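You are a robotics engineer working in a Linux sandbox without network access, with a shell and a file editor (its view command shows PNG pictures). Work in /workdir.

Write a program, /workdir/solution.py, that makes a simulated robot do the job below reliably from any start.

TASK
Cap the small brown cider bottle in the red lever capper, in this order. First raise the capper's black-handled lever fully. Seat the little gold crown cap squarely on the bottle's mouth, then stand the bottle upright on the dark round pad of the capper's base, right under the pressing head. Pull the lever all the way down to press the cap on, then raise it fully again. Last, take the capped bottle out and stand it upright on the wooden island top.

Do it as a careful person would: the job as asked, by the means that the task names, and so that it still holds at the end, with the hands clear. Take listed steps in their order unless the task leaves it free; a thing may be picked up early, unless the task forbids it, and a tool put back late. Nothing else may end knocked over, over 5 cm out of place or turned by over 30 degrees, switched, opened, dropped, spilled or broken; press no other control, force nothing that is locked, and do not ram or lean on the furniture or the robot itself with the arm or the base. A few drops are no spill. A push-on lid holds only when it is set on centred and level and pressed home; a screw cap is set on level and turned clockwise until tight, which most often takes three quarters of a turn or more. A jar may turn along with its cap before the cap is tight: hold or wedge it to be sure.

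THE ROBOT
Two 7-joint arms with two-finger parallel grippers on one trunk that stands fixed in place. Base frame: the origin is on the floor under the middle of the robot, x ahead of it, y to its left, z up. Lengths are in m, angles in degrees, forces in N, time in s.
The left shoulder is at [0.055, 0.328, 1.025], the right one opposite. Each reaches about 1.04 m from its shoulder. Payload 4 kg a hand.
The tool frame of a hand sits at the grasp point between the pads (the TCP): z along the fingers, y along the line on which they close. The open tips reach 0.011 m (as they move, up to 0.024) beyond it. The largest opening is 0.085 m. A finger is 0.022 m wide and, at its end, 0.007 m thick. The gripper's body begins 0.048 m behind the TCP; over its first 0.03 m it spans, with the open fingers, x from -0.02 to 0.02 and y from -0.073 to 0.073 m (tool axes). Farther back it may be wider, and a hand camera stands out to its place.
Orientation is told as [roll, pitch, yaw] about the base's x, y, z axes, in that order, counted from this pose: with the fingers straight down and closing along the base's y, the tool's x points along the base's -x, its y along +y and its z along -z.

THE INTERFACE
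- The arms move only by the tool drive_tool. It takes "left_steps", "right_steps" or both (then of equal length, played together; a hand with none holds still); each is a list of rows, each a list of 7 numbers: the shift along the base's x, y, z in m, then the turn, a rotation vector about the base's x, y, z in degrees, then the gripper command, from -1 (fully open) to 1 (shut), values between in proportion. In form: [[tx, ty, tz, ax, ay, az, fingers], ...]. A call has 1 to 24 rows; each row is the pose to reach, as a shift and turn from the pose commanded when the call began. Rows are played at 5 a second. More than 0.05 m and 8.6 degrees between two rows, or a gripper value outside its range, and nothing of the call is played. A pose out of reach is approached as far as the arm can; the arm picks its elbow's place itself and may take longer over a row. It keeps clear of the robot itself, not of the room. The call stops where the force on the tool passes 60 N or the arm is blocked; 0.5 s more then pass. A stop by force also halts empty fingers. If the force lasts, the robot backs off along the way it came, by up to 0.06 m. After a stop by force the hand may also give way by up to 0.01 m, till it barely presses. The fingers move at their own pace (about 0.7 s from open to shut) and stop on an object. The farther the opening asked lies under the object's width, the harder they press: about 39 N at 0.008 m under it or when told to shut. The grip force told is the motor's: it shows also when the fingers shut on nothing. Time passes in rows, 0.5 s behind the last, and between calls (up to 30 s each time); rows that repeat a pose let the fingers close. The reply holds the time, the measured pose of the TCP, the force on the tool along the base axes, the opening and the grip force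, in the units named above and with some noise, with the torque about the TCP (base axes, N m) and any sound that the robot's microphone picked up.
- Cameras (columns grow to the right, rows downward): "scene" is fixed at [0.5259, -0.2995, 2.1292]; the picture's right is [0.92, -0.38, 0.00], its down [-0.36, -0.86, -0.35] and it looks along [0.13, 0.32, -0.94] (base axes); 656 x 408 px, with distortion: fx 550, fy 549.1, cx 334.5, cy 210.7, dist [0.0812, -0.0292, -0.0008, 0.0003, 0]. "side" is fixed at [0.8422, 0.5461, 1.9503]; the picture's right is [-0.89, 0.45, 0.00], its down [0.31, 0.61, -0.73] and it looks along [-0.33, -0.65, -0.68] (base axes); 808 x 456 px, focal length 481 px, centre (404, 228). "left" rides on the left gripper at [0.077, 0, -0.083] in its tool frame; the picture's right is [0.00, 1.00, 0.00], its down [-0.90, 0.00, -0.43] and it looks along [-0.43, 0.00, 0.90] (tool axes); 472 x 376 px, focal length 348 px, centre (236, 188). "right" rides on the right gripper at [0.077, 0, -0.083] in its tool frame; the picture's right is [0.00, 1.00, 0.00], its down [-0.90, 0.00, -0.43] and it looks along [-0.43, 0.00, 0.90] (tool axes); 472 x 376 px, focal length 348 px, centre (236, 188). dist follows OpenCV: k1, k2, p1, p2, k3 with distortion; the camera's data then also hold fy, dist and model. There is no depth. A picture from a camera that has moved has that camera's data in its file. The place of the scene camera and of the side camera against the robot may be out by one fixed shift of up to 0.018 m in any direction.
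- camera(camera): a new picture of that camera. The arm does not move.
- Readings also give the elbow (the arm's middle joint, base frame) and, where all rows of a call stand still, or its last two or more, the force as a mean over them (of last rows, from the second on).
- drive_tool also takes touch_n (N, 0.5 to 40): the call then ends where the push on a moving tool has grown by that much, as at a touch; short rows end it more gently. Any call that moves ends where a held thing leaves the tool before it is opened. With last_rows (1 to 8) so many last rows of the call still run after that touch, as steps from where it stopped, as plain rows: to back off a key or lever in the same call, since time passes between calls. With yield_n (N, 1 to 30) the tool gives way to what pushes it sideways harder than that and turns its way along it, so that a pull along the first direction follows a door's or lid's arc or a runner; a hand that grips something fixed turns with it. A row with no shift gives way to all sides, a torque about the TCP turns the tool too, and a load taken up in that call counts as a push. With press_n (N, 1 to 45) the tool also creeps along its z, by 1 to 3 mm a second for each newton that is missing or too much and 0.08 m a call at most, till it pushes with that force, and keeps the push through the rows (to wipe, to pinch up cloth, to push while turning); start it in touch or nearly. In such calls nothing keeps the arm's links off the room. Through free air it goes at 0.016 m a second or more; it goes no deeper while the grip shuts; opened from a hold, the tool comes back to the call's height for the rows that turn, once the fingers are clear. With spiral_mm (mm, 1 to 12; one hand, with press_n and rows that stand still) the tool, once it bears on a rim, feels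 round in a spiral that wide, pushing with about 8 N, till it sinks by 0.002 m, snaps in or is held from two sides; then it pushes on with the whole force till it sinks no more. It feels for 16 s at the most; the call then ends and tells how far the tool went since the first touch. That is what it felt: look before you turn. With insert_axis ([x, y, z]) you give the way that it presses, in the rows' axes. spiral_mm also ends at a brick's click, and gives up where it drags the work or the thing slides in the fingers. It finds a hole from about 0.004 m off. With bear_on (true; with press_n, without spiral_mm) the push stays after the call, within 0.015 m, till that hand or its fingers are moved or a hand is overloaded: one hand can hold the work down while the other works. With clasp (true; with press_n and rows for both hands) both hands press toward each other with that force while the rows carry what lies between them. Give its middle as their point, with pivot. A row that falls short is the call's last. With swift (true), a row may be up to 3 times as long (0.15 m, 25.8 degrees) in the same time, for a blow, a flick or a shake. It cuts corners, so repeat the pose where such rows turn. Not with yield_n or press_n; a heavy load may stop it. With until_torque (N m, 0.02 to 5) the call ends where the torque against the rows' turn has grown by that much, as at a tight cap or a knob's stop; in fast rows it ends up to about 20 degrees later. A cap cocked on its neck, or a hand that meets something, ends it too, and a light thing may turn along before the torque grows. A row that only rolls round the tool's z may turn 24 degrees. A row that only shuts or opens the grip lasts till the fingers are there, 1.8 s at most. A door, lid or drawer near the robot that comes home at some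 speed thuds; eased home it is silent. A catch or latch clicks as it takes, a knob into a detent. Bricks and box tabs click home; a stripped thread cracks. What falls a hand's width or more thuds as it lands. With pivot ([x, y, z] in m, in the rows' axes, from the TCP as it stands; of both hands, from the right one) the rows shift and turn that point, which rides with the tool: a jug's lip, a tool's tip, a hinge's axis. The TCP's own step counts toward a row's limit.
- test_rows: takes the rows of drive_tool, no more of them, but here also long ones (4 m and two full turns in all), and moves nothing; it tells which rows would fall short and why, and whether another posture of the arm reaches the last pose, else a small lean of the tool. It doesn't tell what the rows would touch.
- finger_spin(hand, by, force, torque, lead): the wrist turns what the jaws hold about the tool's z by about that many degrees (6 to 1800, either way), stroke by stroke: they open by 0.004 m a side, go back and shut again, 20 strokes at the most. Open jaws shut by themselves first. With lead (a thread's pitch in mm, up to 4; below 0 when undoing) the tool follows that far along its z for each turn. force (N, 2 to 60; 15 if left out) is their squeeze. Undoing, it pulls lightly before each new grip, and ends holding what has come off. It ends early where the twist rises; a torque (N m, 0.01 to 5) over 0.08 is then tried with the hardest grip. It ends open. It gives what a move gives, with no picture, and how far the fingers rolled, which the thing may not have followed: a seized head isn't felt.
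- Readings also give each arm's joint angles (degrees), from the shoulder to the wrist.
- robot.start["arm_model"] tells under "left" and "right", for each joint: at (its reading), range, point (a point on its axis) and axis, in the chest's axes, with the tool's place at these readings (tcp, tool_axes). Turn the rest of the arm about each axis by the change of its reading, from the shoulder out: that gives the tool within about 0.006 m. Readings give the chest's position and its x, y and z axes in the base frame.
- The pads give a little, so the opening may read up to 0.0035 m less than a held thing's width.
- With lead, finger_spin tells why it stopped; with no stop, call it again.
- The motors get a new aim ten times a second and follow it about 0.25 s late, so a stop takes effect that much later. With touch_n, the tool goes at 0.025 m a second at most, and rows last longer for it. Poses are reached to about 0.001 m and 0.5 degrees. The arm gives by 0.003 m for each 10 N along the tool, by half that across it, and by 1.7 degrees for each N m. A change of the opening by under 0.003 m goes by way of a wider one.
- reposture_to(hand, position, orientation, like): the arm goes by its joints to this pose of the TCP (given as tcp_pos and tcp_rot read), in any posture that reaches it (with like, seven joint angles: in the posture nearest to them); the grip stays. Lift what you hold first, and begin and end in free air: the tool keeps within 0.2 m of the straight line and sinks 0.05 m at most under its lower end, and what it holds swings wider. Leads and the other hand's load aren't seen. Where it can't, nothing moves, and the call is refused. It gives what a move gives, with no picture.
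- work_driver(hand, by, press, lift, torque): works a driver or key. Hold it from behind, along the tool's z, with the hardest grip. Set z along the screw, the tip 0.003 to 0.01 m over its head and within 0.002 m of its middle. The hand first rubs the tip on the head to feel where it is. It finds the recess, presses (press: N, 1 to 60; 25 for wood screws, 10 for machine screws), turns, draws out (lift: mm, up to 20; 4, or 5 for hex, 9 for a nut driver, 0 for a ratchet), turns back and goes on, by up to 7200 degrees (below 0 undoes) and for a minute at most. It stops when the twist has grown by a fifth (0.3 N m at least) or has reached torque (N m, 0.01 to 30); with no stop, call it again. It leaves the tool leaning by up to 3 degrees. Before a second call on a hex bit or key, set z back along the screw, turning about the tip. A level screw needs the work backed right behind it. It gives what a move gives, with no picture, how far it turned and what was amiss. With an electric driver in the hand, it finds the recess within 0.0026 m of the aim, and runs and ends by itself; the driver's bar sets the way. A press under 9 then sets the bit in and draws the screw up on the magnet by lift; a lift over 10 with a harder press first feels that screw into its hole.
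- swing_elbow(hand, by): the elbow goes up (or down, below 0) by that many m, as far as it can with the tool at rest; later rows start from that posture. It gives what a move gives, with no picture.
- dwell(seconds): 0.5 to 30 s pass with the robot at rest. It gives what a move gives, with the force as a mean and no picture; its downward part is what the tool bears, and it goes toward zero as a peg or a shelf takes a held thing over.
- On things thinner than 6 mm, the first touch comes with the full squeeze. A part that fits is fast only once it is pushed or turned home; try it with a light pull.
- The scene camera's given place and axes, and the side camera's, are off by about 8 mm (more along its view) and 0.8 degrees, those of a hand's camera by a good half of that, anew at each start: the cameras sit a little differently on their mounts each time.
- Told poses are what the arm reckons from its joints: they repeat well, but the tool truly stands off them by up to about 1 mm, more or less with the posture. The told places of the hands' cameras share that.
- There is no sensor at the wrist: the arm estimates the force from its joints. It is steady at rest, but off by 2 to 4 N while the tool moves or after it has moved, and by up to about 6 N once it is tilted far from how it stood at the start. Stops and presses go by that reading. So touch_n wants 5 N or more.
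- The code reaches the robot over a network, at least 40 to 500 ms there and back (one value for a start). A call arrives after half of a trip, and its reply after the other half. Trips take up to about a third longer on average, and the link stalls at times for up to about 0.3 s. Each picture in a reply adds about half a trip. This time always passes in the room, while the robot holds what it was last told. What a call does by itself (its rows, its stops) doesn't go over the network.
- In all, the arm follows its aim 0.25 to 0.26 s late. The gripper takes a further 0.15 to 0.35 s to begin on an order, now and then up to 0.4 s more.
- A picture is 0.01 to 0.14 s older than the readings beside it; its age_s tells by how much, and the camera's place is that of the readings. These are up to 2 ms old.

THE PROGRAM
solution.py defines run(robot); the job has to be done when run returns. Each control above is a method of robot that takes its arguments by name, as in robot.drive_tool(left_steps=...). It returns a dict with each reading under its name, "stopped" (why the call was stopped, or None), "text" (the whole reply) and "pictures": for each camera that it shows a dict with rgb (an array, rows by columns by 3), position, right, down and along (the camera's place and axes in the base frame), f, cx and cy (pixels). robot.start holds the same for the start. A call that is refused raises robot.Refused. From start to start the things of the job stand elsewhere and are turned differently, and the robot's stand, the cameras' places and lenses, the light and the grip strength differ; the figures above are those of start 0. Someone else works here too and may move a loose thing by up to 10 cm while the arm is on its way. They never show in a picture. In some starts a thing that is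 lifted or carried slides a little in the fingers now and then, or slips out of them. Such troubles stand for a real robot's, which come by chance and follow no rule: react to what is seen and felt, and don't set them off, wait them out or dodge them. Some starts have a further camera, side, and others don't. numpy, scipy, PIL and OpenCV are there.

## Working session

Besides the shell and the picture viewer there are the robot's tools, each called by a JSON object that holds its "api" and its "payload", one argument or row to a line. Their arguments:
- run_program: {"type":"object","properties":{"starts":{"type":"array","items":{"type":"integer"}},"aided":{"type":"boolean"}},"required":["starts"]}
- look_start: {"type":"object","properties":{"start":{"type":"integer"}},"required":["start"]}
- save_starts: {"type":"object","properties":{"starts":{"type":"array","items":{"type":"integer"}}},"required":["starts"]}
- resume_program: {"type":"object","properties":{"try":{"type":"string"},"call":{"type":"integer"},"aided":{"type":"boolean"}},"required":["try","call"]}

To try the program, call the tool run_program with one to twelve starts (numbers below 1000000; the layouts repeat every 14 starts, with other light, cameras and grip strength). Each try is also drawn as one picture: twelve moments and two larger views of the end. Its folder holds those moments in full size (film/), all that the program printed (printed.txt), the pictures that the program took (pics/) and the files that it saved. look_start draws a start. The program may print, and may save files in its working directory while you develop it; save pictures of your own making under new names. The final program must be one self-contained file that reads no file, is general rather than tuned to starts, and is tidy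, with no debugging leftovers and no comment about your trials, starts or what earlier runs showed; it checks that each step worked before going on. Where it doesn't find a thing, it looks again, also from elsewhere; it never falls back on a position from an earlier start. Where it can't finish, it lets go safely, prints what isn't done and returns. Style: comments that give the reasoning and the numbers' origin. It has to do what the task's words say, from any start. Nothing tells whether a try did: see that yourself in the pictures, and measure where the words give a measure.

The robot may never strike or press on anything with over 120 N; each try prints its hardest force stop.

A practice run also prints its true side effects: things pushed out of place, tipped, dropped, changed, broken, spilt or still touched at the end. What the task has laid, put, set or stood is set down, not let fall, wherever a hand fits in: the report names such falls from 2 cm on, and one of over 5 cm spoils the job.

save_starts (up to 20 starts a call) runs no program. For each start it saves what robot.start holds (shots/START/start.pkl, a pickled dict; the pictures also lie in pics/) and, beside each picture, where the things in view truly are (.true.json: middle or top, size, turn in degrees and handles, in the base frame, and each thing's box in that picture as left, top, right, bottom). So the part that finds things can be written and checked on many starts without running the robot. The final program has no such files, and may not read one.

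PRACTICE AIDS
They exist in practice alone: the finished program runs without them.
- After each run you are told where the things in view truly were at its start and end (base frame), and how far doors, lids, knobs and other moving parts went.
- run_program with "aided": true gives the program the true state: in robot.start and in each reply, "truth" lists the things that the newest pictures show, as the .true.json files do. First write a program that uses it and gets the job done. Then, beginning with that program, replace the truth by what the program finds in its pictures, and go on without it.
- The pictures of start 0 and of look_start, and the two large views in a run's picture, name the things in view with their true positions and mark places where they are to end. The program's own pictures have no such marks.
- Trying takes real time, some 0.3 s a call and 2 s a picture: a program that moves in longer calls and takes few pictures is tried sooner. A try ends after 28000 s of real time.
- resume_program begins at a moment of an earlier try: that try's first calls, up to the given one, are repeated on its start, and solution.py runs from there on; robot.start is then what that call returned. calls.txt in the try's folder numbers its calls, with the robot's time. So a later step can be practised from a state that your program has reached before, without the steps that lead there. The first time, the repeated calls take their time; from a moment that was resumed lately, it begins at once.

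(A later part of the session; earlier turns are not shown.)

```bash
cd /workdir && cat sol/c_find.py sol/d_arm.py
```

```text
# ---------------------------------------------------------------- finding things
# Each finder returns what it measured, or None.  Things in plain sight get a
# support of 0.7 to 1, and chance likenesses less than 0.55.

def best_fit(view, outline, guesses, spreads, reach=5, least=0.6):
    fits = [fit(view, outline, guess, spreads, reach) for guess in guesses]
    result, support = max(fits, key=lambda pair: pair[1], default=(None, 0))
    return result if support >= least else None


def nearby(view, outline, expected, span):
    """The best guess, in steps of two pixels, for a thing within `span` of where it is expected."""
    distance = min(np.linalg.norm(points - view.place, axis=-1).min() for points, _ in outline(expected, view.place))
    return best_places(view, outline, grid(expected, [span, span, 0, 0, 0], 2 * distance / view.focal), 1.5)


def find_mount(view):
    """How the camera truly sits on the hand, from a view (in tool axes) of the open fingers."""
    mount = np.zeros(6)
    # The told place is off by about 5 mm each way; more than three times that is searched.
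    for span, step, blur in ((0.018, 0.0015, 3), (0.002, 0.0005, 1.5)):
        mount, = best_places(view, finger_outline, grid(mount, [span] * 3 + [0] * 3, step), blur)
    return best_fit(view, finger_outline, [mount], [0.006] * 6, least=0.75)


def find_capper(view, table=None):
    """First the dark pad on red, then the plate round it.  The plate's known size gives the table's height."""
    heights = np.arange(0.74, 0.99, 0.04) if table is None else [table]  # any kitchen worktop
    pads = np.vstack([view.spots(height + PAD_HEIGHT, 3) for height in heights]) - PAD_HEIGHT * UP
    guesses = []
    for pad in best_places(view, pad_outline, upright(pads), 2.5, count=3, apart=0.1):
        ray = pad[:3] + PAD_HEIGHT * UP - view.place
        rises = np.arange(-0.06, 0.061, 0.01) if table is None else [0.0]
        plates = [[*(pad[:3] + rise * ray / ray[2]), yaw, 0] for rise in rises for yaw in range(-180, 180, 2)]
        guesses += best_places(view, plate_outline, np.array(plates), 3)
    return best_fit(view, plate_outline, guesses, [0.01, 0.01, 0.02 if table is None else 0, 3, 0])


def check_capper(view, capper):
    return best_fit(view, plate_outline, nearby(view, plate_outline, capper, 0.008), [0.003, 0.003, 0, 0.5, 0], least=0.5)


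def find_lever(view, capper, play):
    """The capper with its lever's angle; `play` is how far off the capper may stand."""
    middle = np.r_[capper[:4], (LEVER_LOWEST + LEVER_HIGHEST) / 2]
    candidates = grid(middle, [play, play, 0, 0, 52], [0.003, 0.003, 1, 1, 0.5])
    guesses = best_places(view, lever_outline, candidates, 3)
    return best_fit(view, lever_outline, guesses, [0.002, 0.002, 0, 0.1, 2], least=0.5)


def find_front_edge(view, table):
    edges = grid(np.array([0.55, view.place[1] / 2, table, 0]), [0.25, 0, 0, 20], [0.004, 1, 1, 1])
    return best_fit(view, front_edge_outline, best_places(view, front_edge_outline, edges, 3), [0.01, 0, 0, 2], least=0.5)


def find_bottle(view, capper):
    feet = grounded(capper, view.spots(capper[2] + BOTTLE_HEIGHT / 2, 3))
    guesses = best_places(view, bottle_outline, upright(feet), 2.5, count=4)
    return best_fit(view, bottle_outline, guesses, [0.01, 0.01, 0, 0, 0])


def check_bottle(view, bottle, held=False):
    """Glass mirrors the room near its rim, so the search lands some pixels inside; the long reach mends that."""
    spreads = [0.004, 0.004, 0.004, 0.03, 0.03] if held else [0.005, 0.005, 0, 0, 0]
    guesses = [bottle] + nearby(view, bottle_outline, bottle, 0.012)
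    return best_fit(view, bottle_outline, guesses, spreads, reach=10, least=0.45)


def check_mouth(view, bottle):
    return best_fit(view, mouth_outline, nearby(view, mouth_outline, bottle, 0.015), [0.003, 0.003, 0, 0, 0], 3, 0.7)


def cap_coloured(view, poses):
    """Whether the top of a cap at each pose is gold, or white where it mirrors a lamp: not red, blue or black."""
    red, green, blue = view.colours(RoundThing.standing(poses, view.place).circle(CAP_TOP[0], 0.007, 8, ANY)[0])
    return np.all((green > 0.65 * red) & (red > 0.9 * blue) & (red > 0.3 * np.median(view.rgb[..., 0])), axis=-1)


def find_cap(view, capper, edge):
    """A cap on the table or the plate, within 0.3 m of the front edge: farther back no hand gets at it."""
    poses = upright(grounded(capper, view.spots(capper[2], 2)))
    poses = poses[(np.abs(edge_gap(edge, poses) - 0.15) < 0.15) & cap_coloured(view, poses)]
    guesses = best_places(view, cap_outline, poses, 0.7, count=3)
    return best_fit(view, cap_outline, guesses, [0.003, 0.003, 0, 0, 0], 2, 0.7)


def check_cap(view, cap, span=0.012, play=0.001):
    """`play` is how unsure its height is."""
    found = best_fit(view, cap_outline, nearby(view, cap_outline, cap, span), [0.003, 0.003, play, 0.1, 0.1], 3)
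    return found if found is not None and cap_coloured(view, found) else None


def is_bare(view, spot):
    """Whether there is only wood within 5 cm of a spot on the table: the hue there is that of most of the table."""
    points = grid(spot, [0.05, 0.05, 0], 0.01)
    points = points[level_distance(points, spot) < 0.051]
    hues, usual = (np.diff(np.log(view.colours(where) + 15), axis=0) for where in (points, view.spots(spot[2], 8)))
    return view.shows(points).all() and np.mean(np.abs(hues.T - np.median(usual, axis=1)) > 0.18) < 0.03


# ---------------------------------------------------------------- the arms

def tool_axes(azimuth, dip):
    """The fingers point that way and that far under the level; they close sideways, with the camera on top."""
    cos, sin = np.cos(np.radians(dip)), np.sin(np.radians(dip))
    x, z = sin * heading(azimuth) + cos * UP, cos * heading(azimuth) - sin * UP
    return np.column_stack([x, np.cross(z, x), z])


class Arm:
    """One arm with its camera.  Rows count from the commanded pose, so that is kept as the aim."""

    def __init__(self, robot, side):
        self.robot, self.side = robot, side
        self.shoulder = np.array([0.055, 0.328 if side == "left" else -0.328, 1.025])
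        self.read(robot.start)
        self.aim, self.aim_axes = self.place, self.axes
        self.opening = FULL_OPENING
        self.load = None  # the foot and the axis of the held thing, in tool axes
        told = robot.start["pictures"][side]
        self.eye = (told["position"] - self.place) @ self.axes
        self.eye_axes = self.axes.T @ np.column_stack([told["right"], told["down"], told["along"]])

    def read(self, reply):
        self.place = np.array(reply[self.side + "_tcp_pos"])
        self.axes = Rotation.from_euler("xyz", reply[self.side + "_tcp_rot"], degrees=True).as_matrix() @ DOWNWARD
        self.width = reply[self.side + "_width"]

    def reaches(self, poses):
        """The wrist, 0.31 m behind the TCP, can be 0.27 to 0.70 m from the shoulder; a margin is kept."""
        return all(0.28 < np.linalg.norm(place - 0.31 * axes[:, 2] - self.shoulder) < 0.685 for place, axes in poses)

    def reposture(self, pose, like):
        place, axes = pose
        angles = Rotation.from_matrix(axes @ DOWNWARD.T).as_euler("xyz", degrees=True)
        self.read(self.robot.reposture_to(hand=self.side, position=place.tolist(), orientation=angles.tolist(), like=like))
        self.aim, self.aim_axes = pose

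    def follow(self, poses, step=0.04, swing=7.0):
        """Go through the poses on straight lines.  Returns False if the arm was stopped or fell short."""
        poses = in_steps([(self.aim, self.aim_axes)] + poses, step, swing)
        fingers = 1 - 2 * self.opening / FULL_OPENING
        for first in range(0, len(poses), 24):
            part = poses[first:first + 24]
            rows = [np.r_[place - self.aim, Rotation.from_matrix(axes @ self.aim_axes.T).as_rotvec(degrees=True), fingers]
                    for place, axes in part]
            reply = self.robot.drive_tool(**{self.side + "_steps": np.array(rows).tolist()})
            self.read(reply)
            if reply["stopped"] or any("out of reach" in key for key in reply):
                self.aim, self.aim_axes = self.place, self.axes
                return False
            self.aim, self.aim_axes = part[-1]
        return True

    def shift(self, by, step=0.04):
        return self.follow([(self.aim + by, self.aim_axes)], step)

    def move(self, *poses, step=0.04, swing=7.0):
        """A move through free air, where the tool arrives within about 1 mm."""
        if not self.follow(list(poses), step, swing) or np.linalg.norm(self.place - self.aim) > 0.005:
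            raise Setback(f"the {self.side} hand was stopped on its way")

    def grip(self, opening):
        self.opening = opening
        self.follow([(self.aim, self.aim_axes)] * 2)

    def touch_down(self, height, slack=0.005):
        """Sink from just over that height till something bears the hand, and stay there without pushing.

        The force reading is off by several newtons, but a hand that lags 1.8 mm
        behind its aim is surely borne, and then pushes with about 5 N.
        """
        self.follow([(at_height(self.aim, height + 0.004), self.aim_axes)], step=0.005)
        while self.place[2] - self.aim[2] < 0.0018:
            if self.aim[2] < height - slack - 0.002 or not self.shift(-0.003 * UP):
                raise Setback(f"the {self.side} hand felt nothing under it")
        self.follow([(at_height(self.aim, self.place[2]), self.aim_axes)])

    def picture(self):
        return self.robot.camera(camera=self.side)["pictures"][self.side]

    def calibrate(self):
        """Correct the camera's told place and axes by the look of the fingers, whose places are known."""
        mount = find_mount(View(self.picture(), self.eye, self.eye_axes))
        if mount is not None:
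            self.eye, self.eye_axes = self.eye + mount[:3], turn(mount[3:]) @ self.eye_axes
        return mount

    def look(self):
        view = View(self.picture(), self.place + self.axes @ self.eye, self.axes @ self.eye_axes)
        # The fingers are left out.  Their tips swing forward from 11 to 24 mm as they close.
        half, tip = self.width / 2, 0.024 - 0.013 * (self.width / FULL_OPENING) ** 2
        section = [(-0.001, 0.001), (0.009, 0.001), (0.03, -0.04), (0.06, -0.06), (-0.001, -0.06)]
        for side in (-1, 1):
            corners = np.array([(x, side * (half + y), tip + z) for x in (-0.012, 0.012) for y, z in section])
            view.hide(self.place + corners @ self.axes.T)
        return view

    def hold(self, pose):
        self.load = np.array([pose[:3] - self.place, [pose[3], pose[4], 1]]) @ self.axes

    def load_pose(self):
        foot, axis = self.load @ self.axes.T
        return np.r_[self.place + foot, axis[:2] / axis[2]]

    def pose_for_load(self, foot, axes):
        """The tool's pose that has the load stand at `foot`.  A lean under 3 degrees is within the error of sight."""
        correction = np.cross(unit(axes @ self.load[1]), UP)
        if np.linalg.norm(correction) > np.radians(3):
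            axes = turn(correction) @ axes
        return foot - axes @ self.load[0], axes


def in_steps(poses, step, swing):
    """The way through the poses, without the first, in steps of at most `step` m and `swing` degrees."""
    steps = []
    for (start, start_axes), (end, end_axes) in zip(poses, poses[1:]):
        twist = Rotation.from_matrix(end_axes @ start_axes.T).as_rotvec()
        count = int(np.ceil(max(1, np.linalg.norm(end - start) / step, np.degrees(np.linalg.norm(twist)) / swing)))
        steps += [(start + (end - start) * k / count, turn(twist * k / count) @ start_axes) for k in range(1, count + 1)]
    return steps


# ---------------------------------------------------------------- grips and room for them
# For judging room, the hand and the things are filled with balls (x, y, z, radius).

def hand_balls(opening):
    finger, tip = opening / 2 + 0.004, 0.024 - 0.013 * (opening / FULL_OPENING) ** 2
    return np.array(
        [(0, 0, z, 0.046) for z in np.arange(-0.33, -0.1, 0.03)]                        # wrist and gripper
        + [(0, y, -0.063, 0.027) for y in (-0.046, 0, 0.046)]                           # knuckles
        + [(0, y, -0.025, 0.016) for y in (-finger - 0.006, finger + 0.006)]            # fingers
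        + [(x, y, tip - 0.006, 0.006) for x in (-0.005, 0.005) for y in (-finger, finger)]
        + [(0.077, 0, -0.095, 0.026)]                                                   # camera
        + [(0.058, y, -0.155, 0.022) for y in (-0.028, 0, 0.028)])                      # the bar behind it


def row_of_balls(start, end, radius):
    count = 2 + int(np.linalg.norm(end - start) / radius)
    return np.column_stack([np.linspace(start, end, count), np.full(count, radius)])


def bottle_balls(bottle):
    """Blown up by 8 mm, since it tips over so easily."""
    foot, shoulder, top = (bottle[:3] + height * UP for height in (0, 0.135, BOTTLE_HEIGHT - 0.01))
    return np.vstack([row_of_balls(foot, shoulder, BOTTLE_RADIUS + 0.008), row_of_balls(shoulder, top, CAP_RIM[1] + 0.008)])


def capper_balls(capper):
    """The column, the lever and the pressing head, which hangs 85 mm out and 50 mm deep under the lever."""
    pivot, outward, upper = lever_frame(capper, capper[4])
    head = pivot + 0.085 * outward
    return np.vstack([row_of_balls(pivot - PIVOT_HEIGHT * UP, pivot, 0.022), row_of_balls(pivot, pivot + 0.32 * outward, 0.018),
                      row_of_balls(head, head - 0.035 * upper, 0.028)])


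def plate_balls(capper):
    corners = [capper[:3] + 0.01 * UP + across * (PLATE_HALF_WIDTH - 0.01) * heading(capper[3])
               + (PLATE_MIDDLE + along * (PLATE_HALF_LENGTH - 0.01)) * heading(capper[3] + 90)
               for across, along in ((1, 1), (1, -1), (-1, -1), (-1, 1), (1, 1))]
    return np.vstack([row_of_balls(start, end, 0.01) for start, end in zip(corners, corners[1:])])


def room(poses, opening, obstacles):
    """The least gap between the hand, on its way through the poses, and the obstacles."""
    hand = hand_balls(opening)
    middles = np.array([place + hand[:, :3] @ axes.T for place, axes in poses[:1] + in_steps(poses, 0.01, 3)])
    gaps = np.linalg.norm(middles[:, :, None] - obstacles[:, :3], axis=-1) - hand[:, 3:] - obstacles[:, 3]
    return gaps.min()


def lever_grip(capper, angle, back=0.003):
    """The hand lies round the middle of the handle, a finger over and one under it, and turns with the lever.

    It comes 28 degrees aslant, from the side of the pivot, which keeps the wrist
    within reach over the whole swing.  The handle is bent up by 6 degrees.
    """
    pivot, outward, _ = lever_frame(capper, angle)
    _, handle, _ = lever_frame(capper, angle + 6)
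    cos, sin = np.cos(np.radians(28)), np.sin(np.radians(28))
    x, z = cos * handle - sin * heading(capper[3]), cos * heading(capper[3]) + sin * handle
    return pivot + 0.25 * outward - back * z, np.column_stack([x, np.cross(z, x), z])


def lever_angle_at(capper, place):
    pivot, along, _ = lever_frame(capper, 0.0)
    return np.degrees(np.arctan2(place[2] - pivot[2], (place - pivot) @ along))


def cap_way(cap, azimuth, dip, clear):
    """The way down to the cap: in from the height `clear`, two stops for a look, and the grip.

    The cap is only 6 mm high, so the lower corner of the tips, at (-10, 21.5) mm
    in tool axes, goes down to its foot.  The middle of the wedge of pad that
    then lies beside the cap is a little ahead of that corner.
    """
    axes, slope = tool_axes(azimuth, dip), np.tan(np.radians(dip))
    grip = cap[:3] - axes @ [-0.010, 0, 0.0215] - 0.00175 * (slope - 1 / slope) * heading(azimuth)
    stops = [at_height(grip, min(grip[2] + rise, clear)) for rise in (0.15, 0.05)]
    entry = at_height(grip - 0.6 * (clear - stops[0][2]) * heading(azimuth), clear)
    return [(place, axes) for place in (entry, *stops, grip)]


def bottle_way(bottle, azimuth):
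    """The way to the bottle from the side: three stops for a look, the first over its height, and the grip.

    The grip is 0.1 m up, on the straight part and over the centre of mass.  A dip
    of 8 degrees lifts the wrist clear of the table.
    """
    stops = ((0.16, 0.34), (0.115, 0.205), (0.07, 0.10), (0.004, 0.10))
    return [(bottle[:3] - back * heading(azimuth) + rise * UP, tool_axes(azimuth, 8)) for back, rise in stops]
```

```bash
cd /workdir && cat sol/e_job.py sol/z_dev.py
```

```text
# ---------------------------------------------------------------- the job

def lookout(x, y, z, azimuth, dip):
    return np.array([x, y, z]), tool_axes(azimuth, dip)


# Places to look from and to wait at.  All lie before the island and higher than
# a bottle on it, so the straight ways between them are free.
LEFT_WIDE, LEFT_REST = lookout(0.42, 0.17, 1.30, -18, 42), lookout(0.47, 0.45, 1.38, -40, 35)
LEFT_SLANTED = [LEFT_REST, LEFT_WIDE, lookout(0.44, 0.08, 1.32, 10, 35), lookout(0.44, 0.05, 1.32, -35, 35)]
LEFT_STEEP = [lookout(0.50, 0.02, 1.21, -20, 55), lookout(0.50, 0.30, 1.21, 0, 55), lookout(0.47, -0.16, 1.21, -35, 52),
              lookout(0.50, 0.12, 1.24, -15, 40)]
RIGHT_LOW, RIGHT_HIGH = lookout(0.46, -0.27, 1.31, 18, 25), lookout(0.52, -0.27, 1.42, 14, -20)
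RIGHT_REST = lookout(0.52, -0.42, 1.36, -10, -15)
# Postures with the elbow up and the wrist untwisted; all later poses can be reached from them.
LEFT_POSTURE, RIGHT_POSTURE = [20, -20, 0, 94, 0, 54, 0], [12, -24, 5, 104, -7, 43, 10]

CAGE = 0.029          # 3 mm of play on each side of the handle, so that the arm and the hinge don't fight
CAP_OPENING = 0.040   # 4 mm of play on each side of the cap
CAP_SQUEEZE = 0.022   # 8 mm under the cap's width gives the full grip
RAISED = LEVER_HIGHEST - 1.5   # the lever's angle is seen to about 0.3 degrees
CENTRED = 0.004       # for the cap on the mouth and the bottle on the pad; places are seen to about 1 mm
MOST_SETBACKS, MOST_STEPS = 10, 30


def expect(found, otherwise):
    if found is None:
        raise Setback(otherwise)
    return found


class Job:
    def __init__(self, robot):
        self.left, self.right = Arm(robot, "left"), Arm(robot, "right")
        self.capper = self.edge = self.bottle = self.home = None
        self.cap = None            # where the loose cap was last seen
        self.cap_grip = None       # the azimuth and dip with which it was picked up, and where it lay
        self.lever_seen = False    # whether capper[4] is the lever's angle now
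        self.bottle_at = None      # "pad" or "table", once a close look has shown it
        self.capped = self.pressed = False

    # ---- what to do next

    def next_step(self):
        """The first step whose result is not seen to hold.  So a lost cap leads back to seating it."""
        if not self.lever_seen or self.capper[4] < RAISED:
            return self.raise_lever
        if not self.capped:
            return self.seat_cap if plate_gap(self.capper, self.bottle) > 0 else self.bottle_to_table
        if not self.pressed:
            return self.press if self.bottle_at == "pad" else self.bottle_to_pad
        return None if self.bottle_at == "table" else self.bottle_to_table

    def work(self):
        self.survey()
        setbacks = 0
        for _ in range(MOST_STEPS):
            step = self.next_step()
            if step is None:
                return
            try:
                step()
            except Setback as setback:
                setbacks += 1
                if setbacks > MOST_SETBACKS:
                    raise
                print(f"Looking again: {setback}.")
                self.look_again()
        raise Trouble("the steps keep coming undone")

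    def left_undone(self):
        on_table = self.pressed and self.bottle_at == "table"
        steps = (("raising the lever", self.lever_seen and self.capper[4] >= RAISED), ("seating the cap", self.capped),
                 ("pressing the cap on", self.pressed), ("standing the capped bottle on the island", on_table))
        return [name for name, done in steps if not done]

    # ---- looking round

    def seek(self, name, finder, arm, lookouts):
        for pose in lookouts:
            arm.move(pose)
            found = finder(arm)
            if found is not None:
                return found
        raise Trouble(f"{name} can't be found")

    def survey(self):
        left, right = self.left, self.right
        right.reposture(RIGHT_LOW, RIGHT_POSTURE)
        left.reposture(LEFT_WIDE, LEFT_POSTURE)
        slanted = LEFT_SLANTED[1:] + LEFT_SLANTED[:1]
        self.seek("the right hand's fingers", Arm.calibrate, right, [RIGHT_LOW, RIGHT_HIGH, RIGHT_LOW])
        self.seek("the left hand's fingers", Arm.calibrate, left, slanted)
        right.move(RIGHT_LOW)
        view = right.look()
        self.capper = find_capper(view)
        if self.capper is None:
            self.capper = self.seek("the capper", lambda arm: find_capper(arm.look()), left, slanted)
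        self.note_lever(find_lever(view, self.capper, 0))
        self.edge = self.seek("the island's edge", lambda arm: find_front_edge(arm.look(), self.capper[2]), left, slanted)
        self.home = self.bottle = self.seek("the bottle", lambda arm: find_bottle(arm.look(), self.capper), left, slanted)
        right.move(RIGHT_HIGH)

    def look_again(self):
        """After a setback anything may stand elsewhere."""
        def capper_again(arm):
            view = arm.look()
            view.hide_bottle(self.bottle)
            found = check_capper(view, self.capper)
            return find_capper(view, self.capper[2]) if found is None else found

        self.bottle_at = None
        self.rest()
        self.bottle = self.seek("a standing bottle", lambda arm: find_bottle(arm.look(), self.capper), self.left, LEFT_SLANTED)
        self.capper = np.r_[self.seek("the capper", capper_again, self.left, LEFT_SLANTED)[:4], self.capper[4]]
        self.bottle = upright(grounded(self.capper, self.bottle))
        self.left.move(LEFT_REST)

    def note_lever(self, found):
        self.lever_seen = found is not None
        if self.lever_seen:
            self.capper = found

    def rest(self):
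        self.right.follow([RIGHT_REST])
        self.left.follow([LEFT_REST])

    def clear_height(self):
        """At this height of the TCP, a hand passes 5 cm over the bottle."""
        return self.capper[2] + BOTTLE_HEIGHT + 0.08

    # ---- the lever

    def raise_lever(self):
        if not self.lever_seen:
            self.right.move(RIGHT_HIGH)
            try:
                self.note_lever(self.seek("the lever", lambda arm: find_lever(arm.look(), self.capper, 0.006),
                                          self.right, [RIGHT_HIGH, RIGHT_LOW]))
            finally:
                self.right.follow([RIGHT_HIGH])
        if self.capper[4] >= RAISED:
            return
        if self.room_at_lever(self.bottle) < 0 < plate_gap(self.capper, self.bottle):
            self.carry_bottle(self.free_spot(lambda spot: self.room_at_lever(spot) > 0.01))
        self.right.move(RIGHT_HIGH)
        self.work_lever(press=False)

    def room_at_lever(self, bottle):
        angle = self.capper[4]
        way = [RIGHT_HIGH, lever_grip(self.capper, angle, 0.09), lever_grip(self.capper, angle), lever_grip(self.capper, angle + 25)]
        return room(way, FULL_OPENING, bottle_balls(bottle))

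    def press(self):
        self.work_lever(press=True)
        if not self.pressed:
            raise Setback("the pressing head did not meet the cap")

    def work_lever(self, press):
        """Take the handle, press the cap on if asked, raise the lever, let go and see how high it stands."""
        arm = self.right
        arm.move(lever_grip(self.capper, self.capper[4], 0.09))
        self.note_lever(None)
        self.capper = expect(find_lever(arm.look(), self.capper, 0.009), "the lever is not where it was")
        try:
            arm.move(lever_grip(self.capper, self.capper[4]), step=0.02)
            self.capper = expect(find_lever(arm.look(), self.capper, 0.003), "the lever is not between the fingers")
            arm.grip(CAGE)
            if press:
                # The head meets the cap when the lever is about level.  Aiming on to the
                # lower stop leaves the arm 3 cm short, which is a push of about 25 N: as much
                # as it gives without calling itself blocked.  The last rows hold that for 1 s.
                self.swing_lever(3, 4.5)
                self.swing_lever(LEVER_LOWEST - 0.5, 1, rest=4)
                # On a bottle without a cap, the hand would have come down to -6 degrees.
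                self.pressed = -4.5 < lever_angle_at(self.capper, arm.place) < 0.5
            # The play in the fingers costs 0.4 degrees.  Only a little more is aimed
            # for, because the capper stands loose and slides from 4 N on.
            if not (self.swing_lever(LEVER_HIGHEST - 2, 4.5) and self.swing_lever(LEVER_HIGHEST + 0.7, 1, rest=2)):
                raise Setback("the lever did not come up")
        finally:
            arm.grip(FULL_OPENING)
            arm.shift(-0.09 * arm.aim_axes[:, 2])
            if arm.aim[2] < self.clear_height():
                arm.follow([RIGHT_HIGH])
        self.note_lever(expect(find_lever(arm.look(), self.capper, 0.009), "the raised lever can't be seen"))

    def swing_lever(self, goal, pace, rest=0):
        """`pace` is in degrees a row; `rest` rows stay at the goal."""
        start = lever_angle_at(self.capper, self.right.aim)
        angles = np.linspace(start, goal, 1 + int(np.ceil(abs(goal - start) / pace)))[1:]
        return self.right.follow([lever_grip(self.capper, angle) for angle in [*angles] + [goal] * rest])

    # ---- the cap

    def seat_cap(self):
        self.pressed, self.bottle_at = False, None
        self.right.move(RIGHT_REST)
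        if self.left.load is None:
            self.take_cap()
        if self.left.load is not None:
            self.put_cap()
        self.left.move(LEFT_REST)

    def seek_cap(self):
        def on_the_ground(arm):
            view = arm.look()
            view.hide_bottle(self.bottle)
            return find_cap(view, self.capper, self.edge)

        return self.seek("the cap", on_the_ground, self.left, LEFT_STEEP)

    def seat_azimuth(self, bottle):
        return 0.7 * azimuth_of(bottle[:3] - self.left.shoulder)

    def reaches_mouth(self, bottle, dip):
        way = cap_way(bottle[:3] + BOTTLE_HEIGHT * UP, self.seat_azimuth(bottle), dip, self.clear_height())
        return self.left.reaches(way)

    def plan_cap_grip(self, cap, bottle):
        """The azimuth and dip that leave room and are nearest to the arm's easiest, or None."""
        obstacles = [capper_balls(self.capper)]
        if cap[2] < self.capper[2] + PAD_HEIGHT / 2:
            obstacles.append(plate_balls(self.capper))
        if cap[2] < self.capper[2] + BOTTLE_HEIGHT / 2:
            obstacles.append(bottle_balls(bottle))
        easiest = self.seat_azimuth(cap)
        options = [(aside, dip) for aside in range(-75, 76, 15) for dip in (55, 45, 65)]
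        for aside, dip in sorted(options, key=lambda option: abs(option[0]) + 2 * abs(option[1] - 55)):
            way = cap_way(cap, easiest + aside, dip, self.clear_height())
            if self.left.reaches(way) and self.reaches_mouth(bottle, dip) and room(way, CAP_OPENING, np.vstack(obstacles)) > 0:
                return easiest + aside, dip
        return None

    def take_cap(self):
        arm = self.left
        cap = self.seek_cap() if self.cap is None else self.cap
        plan = self.plan_cap_grip(cap, self.bottle)
        self.cap = None
        if plan is None:
            self.carry_bottle(self.free_spot(lambda spot: self.plan_cap_grip(cap, spot) is not None))
            return
        on_bottle = cap[2] > self.capper[2] + BOTTLE_HEIGHT / 2
        way = cap_way(cap, *plan, self.clear_height())
        arm.opening = CAP_OPENING
        arm.move(way[0])
        try:
            for stop in (1, 2):
                arm.move(way[stop])
                cap = expect(check_cap(arm.look(), cap), "the cap is not where it was")
                way = cap_way(cap, *plan, self.clear_height())
            grip, axes = way[-1]
            arm.move((grip + 0.01 * UP, axes))
            if on_bottle:
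                arm.move((grip + 0.002 * UP, axes), step=0.005)
            else:
                # The table is felt for; the tips then need 1 mm for their swing forward as they close.
                arm.touch_down(grip[2])
                arm.shift(0.001 * UP)
            seen = expect(check_cap(arm.look(), cap, span=0.004), "the cap is not between the fingers")
            if level_distance(seen, cap) > 0.003:
                raise Setback("the cap is not in the middle between the fingers")
            arm.grip(CAP_SQUEEZE)
            arm.hold(upright(seen[:3]))
            self.cap_grip = (*plan, seen)
            arm.move((arm.aim + 0.02 * UP, axes), step=0.01)
            self.watch_cap()
        finally:
            self.forget_lost_cap()
            arm.follow(way[2::-1])

    def forget_lost_cap(self):
        """The cap is 29 to 32 mm wide, and the pads give a little."""
        if self.left.load is not None and not 0.026 < self.left.width < 0.034:
            self.left.load = None
        if self.left.load is None and self.left.opening < CAP_OPENING:
            self.left.grip(CAP_OPENING)

    def watch_cap(self):
        """Measure the cap in the fingers, where it may have slid.  Returns the view of all else."""
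        self.forget_lost_cap()
        expect(self.left.load, "the cap is not in the fingers")
        view = self.left.look()
        cap = expect(check_cap(view, self.left.load_pose(), span=0.008, play=0.002), "the cap can't be seen in the fingers")
        self.left.hold(cap)
        view.hide_round(cap, [CAP_RIM, CAP_TOP])
        return view

    def put_cap(self):
        arm, dip = self.left, self.cap_grip[1]
        if not self.reaches_mouth(self.bottle, dip):
            self.carry_bottle(self.free_spot(lambda spot: self.reaches_mouth(spot, dip)))
            return
        azimuth = self.seat_azimuth(self.bottle)

        def over_mouth(rise, back=0.0):
            return arm.pose_for_load(self.bottle[:3] + (BOTTLE_HEIGHT + rise) * UP - back * heading(azimuth), tool_axes(azimuth, dip))

        try:
            # The cap is held 35 mm short of the mouth, so that one picture shows both.
            for rise, step in ((0.055, 0.04), (0.015, 0.02)):
                arm.move(over_mouth(rise, 0.035), step=step)
                self.bottle = expect(check_mouth(self.watch_cap(), self.bottle), "the bottle's mouth is not where it was")
            arm.move(over_mouth(0.008), step=0.02)
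            self.watch_cap()
            arm.move(over_mouth(0.006))
            arm.touch_down(over_mouth(0)[0][2])
            cap = arm.load_pose()
            arm.grip(CAP_OPENING + 0.01)
            arm.load = None
            arm.move((arm.aim + 0.02 * UP, arm.aim_axes), step=0.01)
            self.judge_cap(expect(check_cap(arm.look(), upright(cap[:3]), play=0), "the cap did not stay on the mouth"))
        finally:
            self.forget_lost_cap()
            arm.follow([(at_height(arm.aim, self.clear_height()), arm.aim_axes)])

    def judge_cap(self, cap):
        """Note whether a cap that was looked for on the bottle sits squarely."""
        self.capped = cap is not None and level_distance(cap, self.bottle) < CENTRED and lean_of(cap) < 7
        self.cap = None if self.capped else cap

    def lay_cap_back(self):
        azimuth, dip, cap = self.cap_grip
        way = cap_way(cap, azimuth, dip, self.clear_height())
        if room(way, CAP_OPENING, bottle_balls(self.bottle)) > 0 and self.left.follow(way[:-1]):
            try:
                self.left.touch_down(way[-1][0][2])
                self.left.grip(CAP_OPENING)
            finally:
                self.left.follow(way[2::-1])

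    # ---- the bottle

    def bottle_to_pad(self):
        self.carry_bottle(None)

    def bottle_to_table(self):
        stands = plate_gap(self.capper, self.bottle) > BOTTLE_RADIUS and edge_gap(self.edge, self.bottle) > BOTTLE_RADIUS + 0.02
        self.carry_bottle(self.bottle[:3] if stands else self.free_spot())

    def free_spot(self, suits=lambda spot: True):
        """A bare spot well behind the front edge and off the plate, as near as may be to where the bottle first stood."""
        def finder(arm):
            view = arm.look()
            for depth, aside in sorted(((d, a) for d in (0.08, 0.06) for a in np.arange(-0.2, 0.21, 0.025)), key=lambda o: abs(o[1]) - 10 * o[0]):
                spot = self.home[:3] + (depth - edge_gap(self.edge, self.home)) * heading(self.edge[3]) + aside * heading(self.edge[3] + 90)
                if plate_gap(self.capper, spot) > 0.06 and is_bare(view, spot) and suits(spot) and self.bottle_azimuth(spot) is not None:
                    return spot
            return None

        spot = self.seek("a free spot for the bottle", finder, self.left, LEFT_SLANTED[:2])
        self.left.move(LEFT_REST)
        return spot

    def bottle_azimuth(self, foot):
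        """From where the right hand takes a bottle at that place, or None."""
        if level_distance(foot, self.capper) < 0.02:
            return self.capper[3] - 10  # turned a little away from the column
        straight_out = azimuth_of(foot[:3] - self.right.shoulder)
        for aside in (0, 10, -10, 20, -20, 30, -30, 40):
            way = bottle_way(foot, straight_out + aside)
            if self.right.reaches(way) and room(way, FULL_OPENING, capper_balls(self.capper)) > 0.005:
                return straight_out + aside
        return None

    def carry_bottle(self, spot):
        """Bring the bottle to a spot on the table, or with None to the pad, and see how it and its cap stand there."""
        arm, to_pad = self.right, spot is None
        azimuth = self.bottle_azimuth(self.bottle)
        if azimuth is None:
            raise Trouble("the bottle is out of reach")
        self.bottle_at = None
        self.left.move(LEFT_REST)
        arm.move(bottle_way(self.bottle, azimuth)[0])
        self.inspect_bottle()
        if to_pad and not self.capped:
            return
        if to_pad or level_distance(spot, self.bottle) > 0.01:
            try:
                self.approach_bottle(azimuth)
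                if not to_pad or level_distance(self.bottle, self.capper) > CENTRED:
                    self.take_bottle(azimuth)
                    self.put_bottle(spot)
            except Setback:
                self.put_bottle_back(azimuth)
                raise
            finally:
                self.leave_bottle()
            self.inspect_bottle()
        if to_pad and level_distance(self.bottle, self.capper) < CENTRED:
            self.bottle_at = "pad"
        if not to_pad:
            self.bottle_at = "table"

    def inspect_bottle(self):
        view = self.right.look()
        self.bottle = expect(check_bottle(view, self.bottle), "the bottle does not stand where it should")
        self.judge_cap(check_cap(view, self.bottle + np.r_[BOTTLE_HEIGHT * UP, 0, 0]))

    def approach_bottle(self, azimuth):
        for stop in (1, 2):
            self.right.move(bottle_way(self.bottle, azimuth)[stop], step=0.03)
            self.look_at_bottle()

    def look_at_bottle(self):
        """On the pad, the same picture also shows the pad's rim round the bottle's foot."""
        view = self.right.look()
        self.bottle = expect(check_bottle(view, self.bottle), "the bottle is not where it was")
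        if level_distance(self.bottle, self.capper) < 0.02:
            view.hide_bottle(self.bottle)
            found = check_capper(view, self.capper)
            self.capper = self.capper if found is None else found

    def take_bottle(self, azimuth):
        arm = self.right
        arm.move(bottle_way(self.bottle, azimuth)[-1], step=0.02)
        self.bottle = expect(check_bottle(arm.look(), self.bottle), "the bottle is not between the fingers")
        grip = bottle_way(self.bottle, azimuth)[-1]
        if np.linalg.norm(grip[0] - arm.place) > 0.002:
            arm.move(grip, step=0.005)
        arm.grip(0.0)
        arm.hold(self.bottle)
        self.watch_bottle(see=False)

    def watch_bottle(self, see=True):
        """The bottle is 61 mm wide.  It is measured anew only where it has clearly slid in the fingers."""
        arm = self.right
        if not 0.055 < arm.width < 0.066:
            arm.load = None
            raise Setback("the bottle is not in the fingers")
        if see:
            before = arm.load_pose()
            now = check_bottle(arm.look(), before, held=True)
            if now is not None:
                middle = now[:3] + 0.1 * np.r_[now[3:], 0]
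                now = now if lean_of(now) > 3 else upright(middle)
                if np.linalg.norm(now[:3] - before[:3]) > 0.002:
                    arm.hold(now)

    def put_bottle(self, spot):
        """The bottle is carried slowly and upright, for the cap lies loose on it, with its foot 15 mm over the plate."""
        arm = self.right

        def over(foot, azimuth, height=self.capper[2] + PAD_HEIGHT + 0.015):
            return arm.pose_for_load(at_height(foot, height), tool_axes(azimuth, 8))

        def gate(foot):
            """Near the column, the way leads in and out at the front."""
            near = level_distance(foot, self.capper) < 0.02
            return [foot[:3] - 0.05 * heading(self.capper[3] - 20)] if near else []

        azimuth = azimuth_of(arm.aim_axes[:, 2])
        arm.move(over(self.bottle, azimuth), step=0.005)
        self.watch_bottle()
        if spot is None:
            self.watch_capper()
        goal = self.capper[:3] + PAD_HEIGHT * UP if spot is None else spot
        goal_azimuth = self.bottle_azimuth(goal)
        if level_distance(goal, self.bottle) > 0.03:
            way = [over(foot, azimuth) for foot in gate(self.bottle)] + [over(foot, goal_azimuth) for foot in gate(goal) + [goal]]
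            arm.move(*way, step=0.015, swing=4)
            self.watch_bottle()
        arm.move(over(goal, goal_azimuth, goal[2] + 0.008), step=0.005)
        arm.touch_down(over(goal, goal_azimuth, goal[2])[0][2], slack=0.01)
        self.bottle = upright(at_height(arm.load_pose(), goal[2]))
        arm.grip(FULL_OPENING)
        arm.load = None
        arm.move(bottle_way(self.bottle, goal_azimuth)[2], step=0.02)
        self.look_at_bottle()

    def watch_capper(self):
        """From afar the left camera is good to 3 mm or so; it only overrules the closer looks beyond that."""
        view = self.left.look()
        view.hide_bottle(self.right.load_pose())
        found = find_capper(view, self.capper[2])
        if found is not None and level_distance(found, self.capper) > 0.008:
            self.capper = np.r_[found[:4], self.capper[4]]

    def put_bottle_back(self, azimuth):
        arm = self.right
        if arm.load is not None and arm.width > 0.055:
            arm.follow([arm.pose_for_load(at_height(self.bottle, self.capper[2] + PAD_HEIGHT + 0.015), tool_axes(azimuth, 8))], 0.015, 4)
            arm.touch_down(arm.pose_for_load(self.bottle[:3], arm.aim_axes)[0][2], slack=0.03)

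    def leave_bottle(self):
        """Open, draw the fingers off backward if they were round it, and rise."""
        arm, azimuth = self.right, azimuth_of(self.right.aim_axes[:, 2])
        if arm.opening < FULL_OPENING:
            arm.load = None
            arm.grip(FULL_OPENING)
            arm.shift(-0.066 * heading(azimuth), step=0.02)
        rise = self.clear_height() + 0.02 + self.bottle[2] - self.capper[2] - arm.aim[2]
        arm.shift(rise * (UP - 0.375 * heading(azimuth)))


def run(robot):
    job = Job(robot)
    try:
        job.work()
    except (Setback, Trouble, robot.Refused) as reason:
        print(f"Stopped: {reason}.  Not done: {', '.join(job.left_undone())}.")
        if job.left.load is not None:
            job.lay_cap_back()
    job.rest()


# ================= development wrapper (not part of the final program)
import pickle, sys, time, traceback
_LOG = open('log.txt', 'w'); _D = []; _T = {}; _J = []
def _log(*a): print(*a, file=_LOG, flush=True)
def _where():
    f = sys._getframe(2); names = []
    while f:
        if isinstance(f.f_locals.get('self'), Job) and f.f_code.co_name not in ('work', 'seek'): names.append(f.f_code.co_name)
        f = f.f_back
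    return '<'.join(names[:2])
def _true(n):
    try:
        if n == 'capper':
            l = _T['bottle capper lever']; y = _T['bottle capper']['yaw'] % 360 - 180
            return np.r_[np.array(l['pivot']) + 0.085 * heading(y + 90.) - 0.3 * UP, y, 2 - l['now']]
        t = _T['crown cap' if n == 'cap' else 'small cider bottle']; c = np.array(t['centre'])
        if n == 'cap': return np.r_[c - 0.003 * UP, np.radians(t['tilt']), 0]
        ax = (np.array(_T['small cider bottle mouth']['top']) - c) / 0.12 if t['tilt'] else UP
        return np.r_[c - 0.12 * ax, np.radians(t['tilt']), 0]
    except KeyError: return None
class _Robot:
    def __init__(self, robot):
        self.r, self.start, self.Refused, self.last = robot, robot.start, robot.Refused, robot.start; self.n = 0
        self.note(robot.start)
    def note(self, reply):
        before = {n: _true(n) for n in ('capper', 'bottle', 'cap')}
        for t in reply.get('truth', []): _T[t['name']] = t
    def __getattr__(self, name):
        def call(**k):
            reply = getattr(self.r, name)(**k); self.note(reply); self.n += 1
            if name == 'camera':
                h = k['camera']; a = getattr(_J[0], h); pic = dict(reply['pictures'][h]); rgb = pic.pop('rgb')
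                _D.append(dict(tag=_where(), cam=h, pic=dict(pic, rgb=rgb), truth=dict(_T), place=a.place, axes=a.axes, eye=a.eye, eye_axes=a.eye_axes, width=a.width, fits=[], call=self.n))
                _log(f'#{self.n} PIC {len(_D)-1} {h} {_D[-1]["tag"]}', *([f'TRUE b{(_true("bottle")[:3]*1e3).round()} {np.degrees(_true("bottle")[3]):.0f} c{(_true("cap")[:3]*1e3).round()} {np.degrees(_true("cap")[3]):.0f}'] if _true('cap') is not None and _true('bottle') is not None else []))
            else:
                h = k.get('hand') or ('left' if 'left_steps' in k else 'right'); self.last = reply
                if reply['stopped'] or any('out of reach' in x for x in reply): _log('   STOP', reply['stopped'], [x for x in reply if 'reach' in x])
                snd = [f'{x}={reply[x]}' for x in reply if 'sound' in x or 'heard' in x]
                _log(f"#{self.n} t{reply['t']:.0f} {h[0]} {_where():32s}", np.round(reply[h + '_tcp_pos'], 4), 'F', reply[h + '_wrist_force'], 'w', reply[h + '_width'], 'J', np.round(reply[h + '_joint angles']).astype(int).tolist(), *snd)
            return reply
        return call
_best_fit = best_fit
def best_fit(view, outline, guesses, spreads, reach=5, least=0.6):
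    fits = [fit(view, outline, g, spreads, reach) for g in guesses]
    r, s = max(fits, key=lambda p: p[1], default=(None, 0)); n = outline.__name__[:-8]
    t = _true({'plate': 'capper', 'lever': 'capper', 'mouth': 'bottle'}.get(n, n)) if n in ('plate', 'lever', 'mouth', 'bottle', 'cap') else None
    e = ''
    if r is not None:
        e = (r[:3] * 1e3).round(1).tolist(), (r[3:] * (1 if n in ('plate', 'lever', 'front_edge') else 57.3)).round(1).tolist()
        if t is not None: e = *e, 'ERR', ((r[:3] - t[:3]) * 1e3).round(1).tolist(), *([round(r[4] - t[4], 1)] if n == 'lever' else [])
    _log(f'      fit {n} {s:.2f}{"" if s >= least else " REJECTED"}', *e); _D[-1]['fits'].append((n, s, r, t, least))
    return r if s >= least else None
_init = Job.__init__
def _init2(self, robot): _init(self, robot); _J.append(self)
Job.__init__ = _init2
_run = run
def run(robot):
    try: _run(_Robot(robot))
    except Exception: traceback.print_exc(file=sys.stdout)
    finally: pickle.dump(_D, open('data.pkl', 'wb'))
```

```bash
cd /workdir && ls runs | tail -8; grep -v "^#.* t[0-9]" runs/014_start154/log.txt | cut -c1-170
```

```text
013_start144
013_start145
013_start146
013_start149
013_start152
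013_start153
014_start154
014_start162
#4 PIC 0 right survey TRUE b[606. 166. 860.] 0 c[599. -27. 860.] 0
      fit finger 0.95 [5.3, 0.1, -10.6] [0.3, 0.0, -0.1]
#6 PIC 1 left survey TRUE b[606. 166. 860.] 0 c[599. -27. 860.] 0
      fit finger 0.95 [2.7, 2.7, -5.1] [0.6, 0.0, 0.1]
#8 PIC 2 right survey TRUE b[606. 166. 860.] 0 c[599. -27. 860.] 0
      fit plate 0.97 [770.9, -109.1, 861.3] [-0.2, 0.0]
      fit lever 0.66 [769.9, -110.3, 861.3] [-0.1, -7.9]
#10 PIC 3 left <lambda><survey TRUE b[606. 166. 860.] 0 c[599. -27. 860.] 0
      fit front_edge 1.00 [525.9, 85.8, 861.3] [-0.0]
#12 PIC 4 left <lambda><survey TRUE b[606. 166. 860.] 0 c[599. -27. 860.] 0
      fit bottle 0.52 REJECTED [602.6, 167.3, 861.3] [0.0, 0.0] ERR [-3.4, 1.3, 1.3]
#14 PIC 5 left <lambda><survey TRUE b[606. 166. 860.] 0 c[599. -27. 860.] 0
      fit bottle 0.80 [604.8, 164.9, 861.3] [0.0, 0.0] ERR [-1.2, -1.1, 1.3]
#18 PIC 6 right work_lever<raise_lever TRUE b[606. 166. 860.] 0 c[599. -27. 860.] 0
      fit lever 0.91 [769.7, -109.8, 861.3] [-0.1, -8.2] ERR [-0.3, 0.2, 1.3] -0.2
#20 PIC 7 right work_lever<raise_lever TRUE b[606. 166. 860.] 0 c[599. -27. 860.] 0
      fit lever 0.97 [768.3, -109.8, 861.3] [-0.1, -8.2] ERR [-1.7, 0.2, 1.3] -0.2
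#26 PIC 8 right work_lever<raise_lever TRUE b[606. 166. 860.] 0 c[599. -27. 860.] 0
      fit lever 0.80 [772.1, -110.5, 861.3] [-0.1, 90.0] ERR [2.1, -0.5, 1.3] -0.0
#29 PIC 9 left on_the_ground<seek_cap TRUE b[606. 166. 860.] 0 c[599. -27. 860.] 0
      fit cap 0.94 [599.2, -26.2, 861.3] [0.0, 0.0] ERR [0.2, 0.8, 1.3]
#32 PIC 10 left take_cap<seat_cap TRUE b[606. 166. 860.] 0 c[599. -27. 860.] 0
      fit cap 1.00 [599.6, -27.0, 859.7] [1.5, -2.1] ERR [0.6, 0.0, -0.3]
#34 PIC 11 left take_cap<seat_cap TRUE b[606. 166. 860.] 0 c[599. -27. 860.] 0
      fit cap 1.00 [599.3, -27.2, 859.6] [1.7, -2.0] ERR [0.3, -0.2, -0.4]
#41 PIC 12 left take_cap<seat_cap TRUE b[606. 166. 860.] 0 c[599. -27. 860.] 0
      fit cap 0.83 [599.1, -27.3, 859.1] [3.3, -2.6] ERR [0.1, -0.3, -0.9]
#44 PIC 13 left watch_cap<take_cap TRUE b[606. 166. 860.] 0 c[599. -28. 880.] 0
      fit cap 1.00 [599.2, -27.5, 878.5] [2.8, -2.2] ERR [0.2, 0.5, -1.5]
#47 PIC 14 left watch_cap<put_cap TRUE b[606. 166. 860.] 0 c[ 570.  172. 1157.] 4
      fit cap 0.86 [570.3, 171.4, 1156.0] [-0.1, 0.1] ERR [0.3, -0.6, -1.0]
      fit mouth 0.98 [605.7, 166.0, 861.3] [0.0, 0.0] ERR [-0.3, -0.0, 1.3]
#49 PIC 15 left watch_cap<put_cap TRUE b[606. 166. 860.] 0 c[ 571.  173. 1117.] 4
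      fit cap 0.85 [571.5, 173.0, 1115.4] [-2.3, 1.1] ERR [0.5, 0.0, -1.6]
      fit mouth 0.96 [605.7, 166.2, 861.3] [0.0, 0.0] ERR [-0.3, 0.2, 1.3]
#51 PIC 16 left watch_cap<put_cap TRUE b[606. 166. 860.] 0 c[ 606.  166. 1111.] 0
      fit cap 0.76 [605.7, 165.6, 1108.8] [-0.9, 1.2] ERR [-0.3, -0.4, -2.2]
#60 PIC 17 left put_cap<seat_cap TRUE b[606. 166. 860.] 0 c[ 606.  166. 1100.] 0
      fit cap 0.85 [605.9, 165.7, 1098.3] [0.6, -0.1] ERR [-0.1, -0.3, -1.7]
#65 PIC 18 right inspect_bottle<carry_bottle TRUE b[606. 166. 860.] 0 c[ 606.  166. 1100.] 0
      fit bottle 0.88 [604.5, 164.9, 861.3] [0.0, 0.0] ERR [-1.5, -1.1, 1.3]
      fit cap 0.92 [605.0, 165.2, 1100.7] [1.1, -0.1] ERR [-1.0, -0.8, 0.7]
#67 PIC 19 right look_at_bottle<approach_bottle TRUE b[606. 166. 860.] 0 c[ 606.  166. 1100.] 0
      fit bottle 0.89 [606.4, 165.8, 861.3] [0.0, 0.0] ERR [0.4, -0.2, 1.3]
#69 PIC 20 right look_at_bottle<approach_bottle TRUE b[606. 166. 860.] 0 c[ 606.  166. 1100.] 0
      fit bottle 0.68 [607.0, 166.7, 861.3] [0.0, 0.0] ERR [1.0, 0.7, 1.3]
#71 PIC 21 right take_bottle<carry_bottle TRUE b[606. 166. 860.] 0 c[ 606.  166. 1100.] 0
      fit bottle 0.50 [606.6, 166.4, 861.3] [0.0, 0.0] ERR [0.6, 0.4, 1.3]
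#74 PIC 22 right watch_bottle<put_bottle TRUE b[606. 166. 895.] 0 c[ 606.  166. 1135.] 0
      fit bottle 0.87 [605.3, 165.6, 894.4] [0.3, 0.3] ERR [-0.7, -0.4, -0.6]
#75 PIC 23 left watch_capper<put_bottle TRUE b[606. 166. 894.] 0 c[ 606.  166. 1134.] 0
      fit plate 0.97 [769.4, -108.5, 861.3] [0.1, 0.0] ERR [-0.6, 1.5, 1.3]
#77 PIC 24 right watch_bottle<put_bottle TRUE b[ 772. -110.  894.] 0 c[ 772. -110. 1134.] 0
      fit bottle 0.97 [770.8, -109.9, 894.3] [0.6, -0.1] ERR [-1.2, 0.1, 0.3]
#85 PIC 25 right look_at_bottle<put_bottle TRUE b[ 771. -110.  880.] 0 c[ 771. -110. 1120.] 0
      fit bottle 0.78 [771.8, -110.4, 881.3] [0.0, 0.0] ERR [0.8, -0.4, 1.3]
      fit plate 0.53 [768.9, -109.9, 861.3] [-0.4, 90.0] ERR [-1.1, 0.1, 1.3]
#87 PIC 26 right inspect_bottle<carry_bottle TRUE b[ 771. -110.  880.] 0 c[ 771. -110. 1120.] 0
      fit bottle 0.89 [769.3, -109.5, 881.3] [0.0, 0.0] ERR [-1.7, 0.5, 1.3]
      fit cap 0.92 [769.8, -109.4, 1120.9] [-0.5, -1.1] ERR [-1.2, 0.6, 0.9]
#89 PIC 27 right work_lever<press TRUE b[ 771. -110.  880.] 0 c[ 771. -110. 1120.] 0
      fit lever 0.78 [772.7, -110.6, 861.3] [-0.4, 89.9] ERR [2.7, -0.6, 1.3] -0.1
#91 PIC 28 right work_lever<press TRUE b[ 771. -110.  880.] 0 c[ 771. -110. 1120.] 0
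      fit lever 0.58 [772.2, -111.5, 861.3] [-0.4, 89.7] ERR [2.2, -1.5, 1.3] -0.3
#99 PIC 29 right work_lever<press TRUE b[ 771. -110.  880.] 0 c[ 771. -110. 1120.] 0
      fit lever 0.80 [772.0, -110.5, 861.3] [-0.4, 89.9] ERR [2.0, -0.5, 1.3] -0.1
#101 PIC 30 left finder<free_spot TRUE b[ 771. -110.  880.] 0 c[ 771. -110. 1120.] 0
#105 PIC 31 right inspect_bottle<carry_bottle TRUE b[ 771. -110.  880.] 0 c[ 771. -110. 1120.] 0
      fit bottle 0.91 [769.5, -109.6, 881.3] [0.0, 0.0] ERR [-1.5, 0.4, 1.3]
      fit cap 0.96 [770.3, -109.5, 1120.8] [-0.4, -1.1] ERR [-0.7, 0.5, 0.8]
#107 PIC 32 right look_at_bottle<approach_bottle TRUE b[ 771. -110.  880.] 0 c[ 771. -110. 1120.] 0
      fit bottle 0.88 [771.1, -110.0, 881.3] [0.0, 0.0] ERR [0.1, 0.0, 1.3]
      fit plate 0.59 [769.7, -109.4, 861.3] [-0.5, 89.9] ERR [-0.3, 0.6, 1.3]
#109 PIC 33 right look_at_bottle<approach_bottle TRUE b[ 771. -110.  880.] 0 c[ 771. -110. 1120.] 0
      fit bottle 0.72 [772.2, -110.2, 881.3] [0.0, 0.0] ERR [1.2, -0.2, 1.3]
      fit plate 0.49 REJECTED [769.1, -109.6, 861.3] [-0.4, 89.9] ERR [-0.9, 0.4, 1.3]
#111 PIC 34 right take_bottle<carry_bottle TRUE b[ 771. -110.  880.] 0 c[ 771. -110. 1120.] 0
      fit bottle 0.65 [771.4, -109.9, 881.3] [0.0, 0.0] ERR [0.4, 0.1, 1.3]
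#114 PIC 35 right watch_bottle<put_bottle TRUE b[ 772. -109.  895.] 0 c[ 772. -109. 1135.] 0
      fit bottle 0.97 [770.6, -108.8, 895.7] [0.7, -0.3] ERR [-1.4, 0.2, 0.7]
#116 PIC 36 right watch_bottle<put_bottle TRUE b[606. 140. 895.] 0 c[ 606.  140. 1135.] 0
      fit bottle 0.88 [604.2, 138.6, 896.0] [1.2, 0.8] ERR [-1.8, -1.4, 1.0]
#124 PIC 37 right look_at_bottle<put_bottle TRUE b[606. 140. 860.] 0 c[ 606.  140. 1100.] 0
      fit bottle 0.68 [607.4, 141.0, 861.3] [0.0, 0.0] ERR [1.4, 1.0, 1.3]
#126 PIC 38 right inspect_bottle<carry_bottle TRUE b[606. 140. 860.] 0 c[ 606.  140. 1100.] 0
      fit bottle 0.88 [604.1, 138.2, 861.3] [0.0, 0.0] ERR [-1.9, -1.8, 1.3]
      fit cap 0.96 [604.4, 138.4, 1100.8] [0.8, 0.6] ERR [-1.6, -1.6, 0.8]
```

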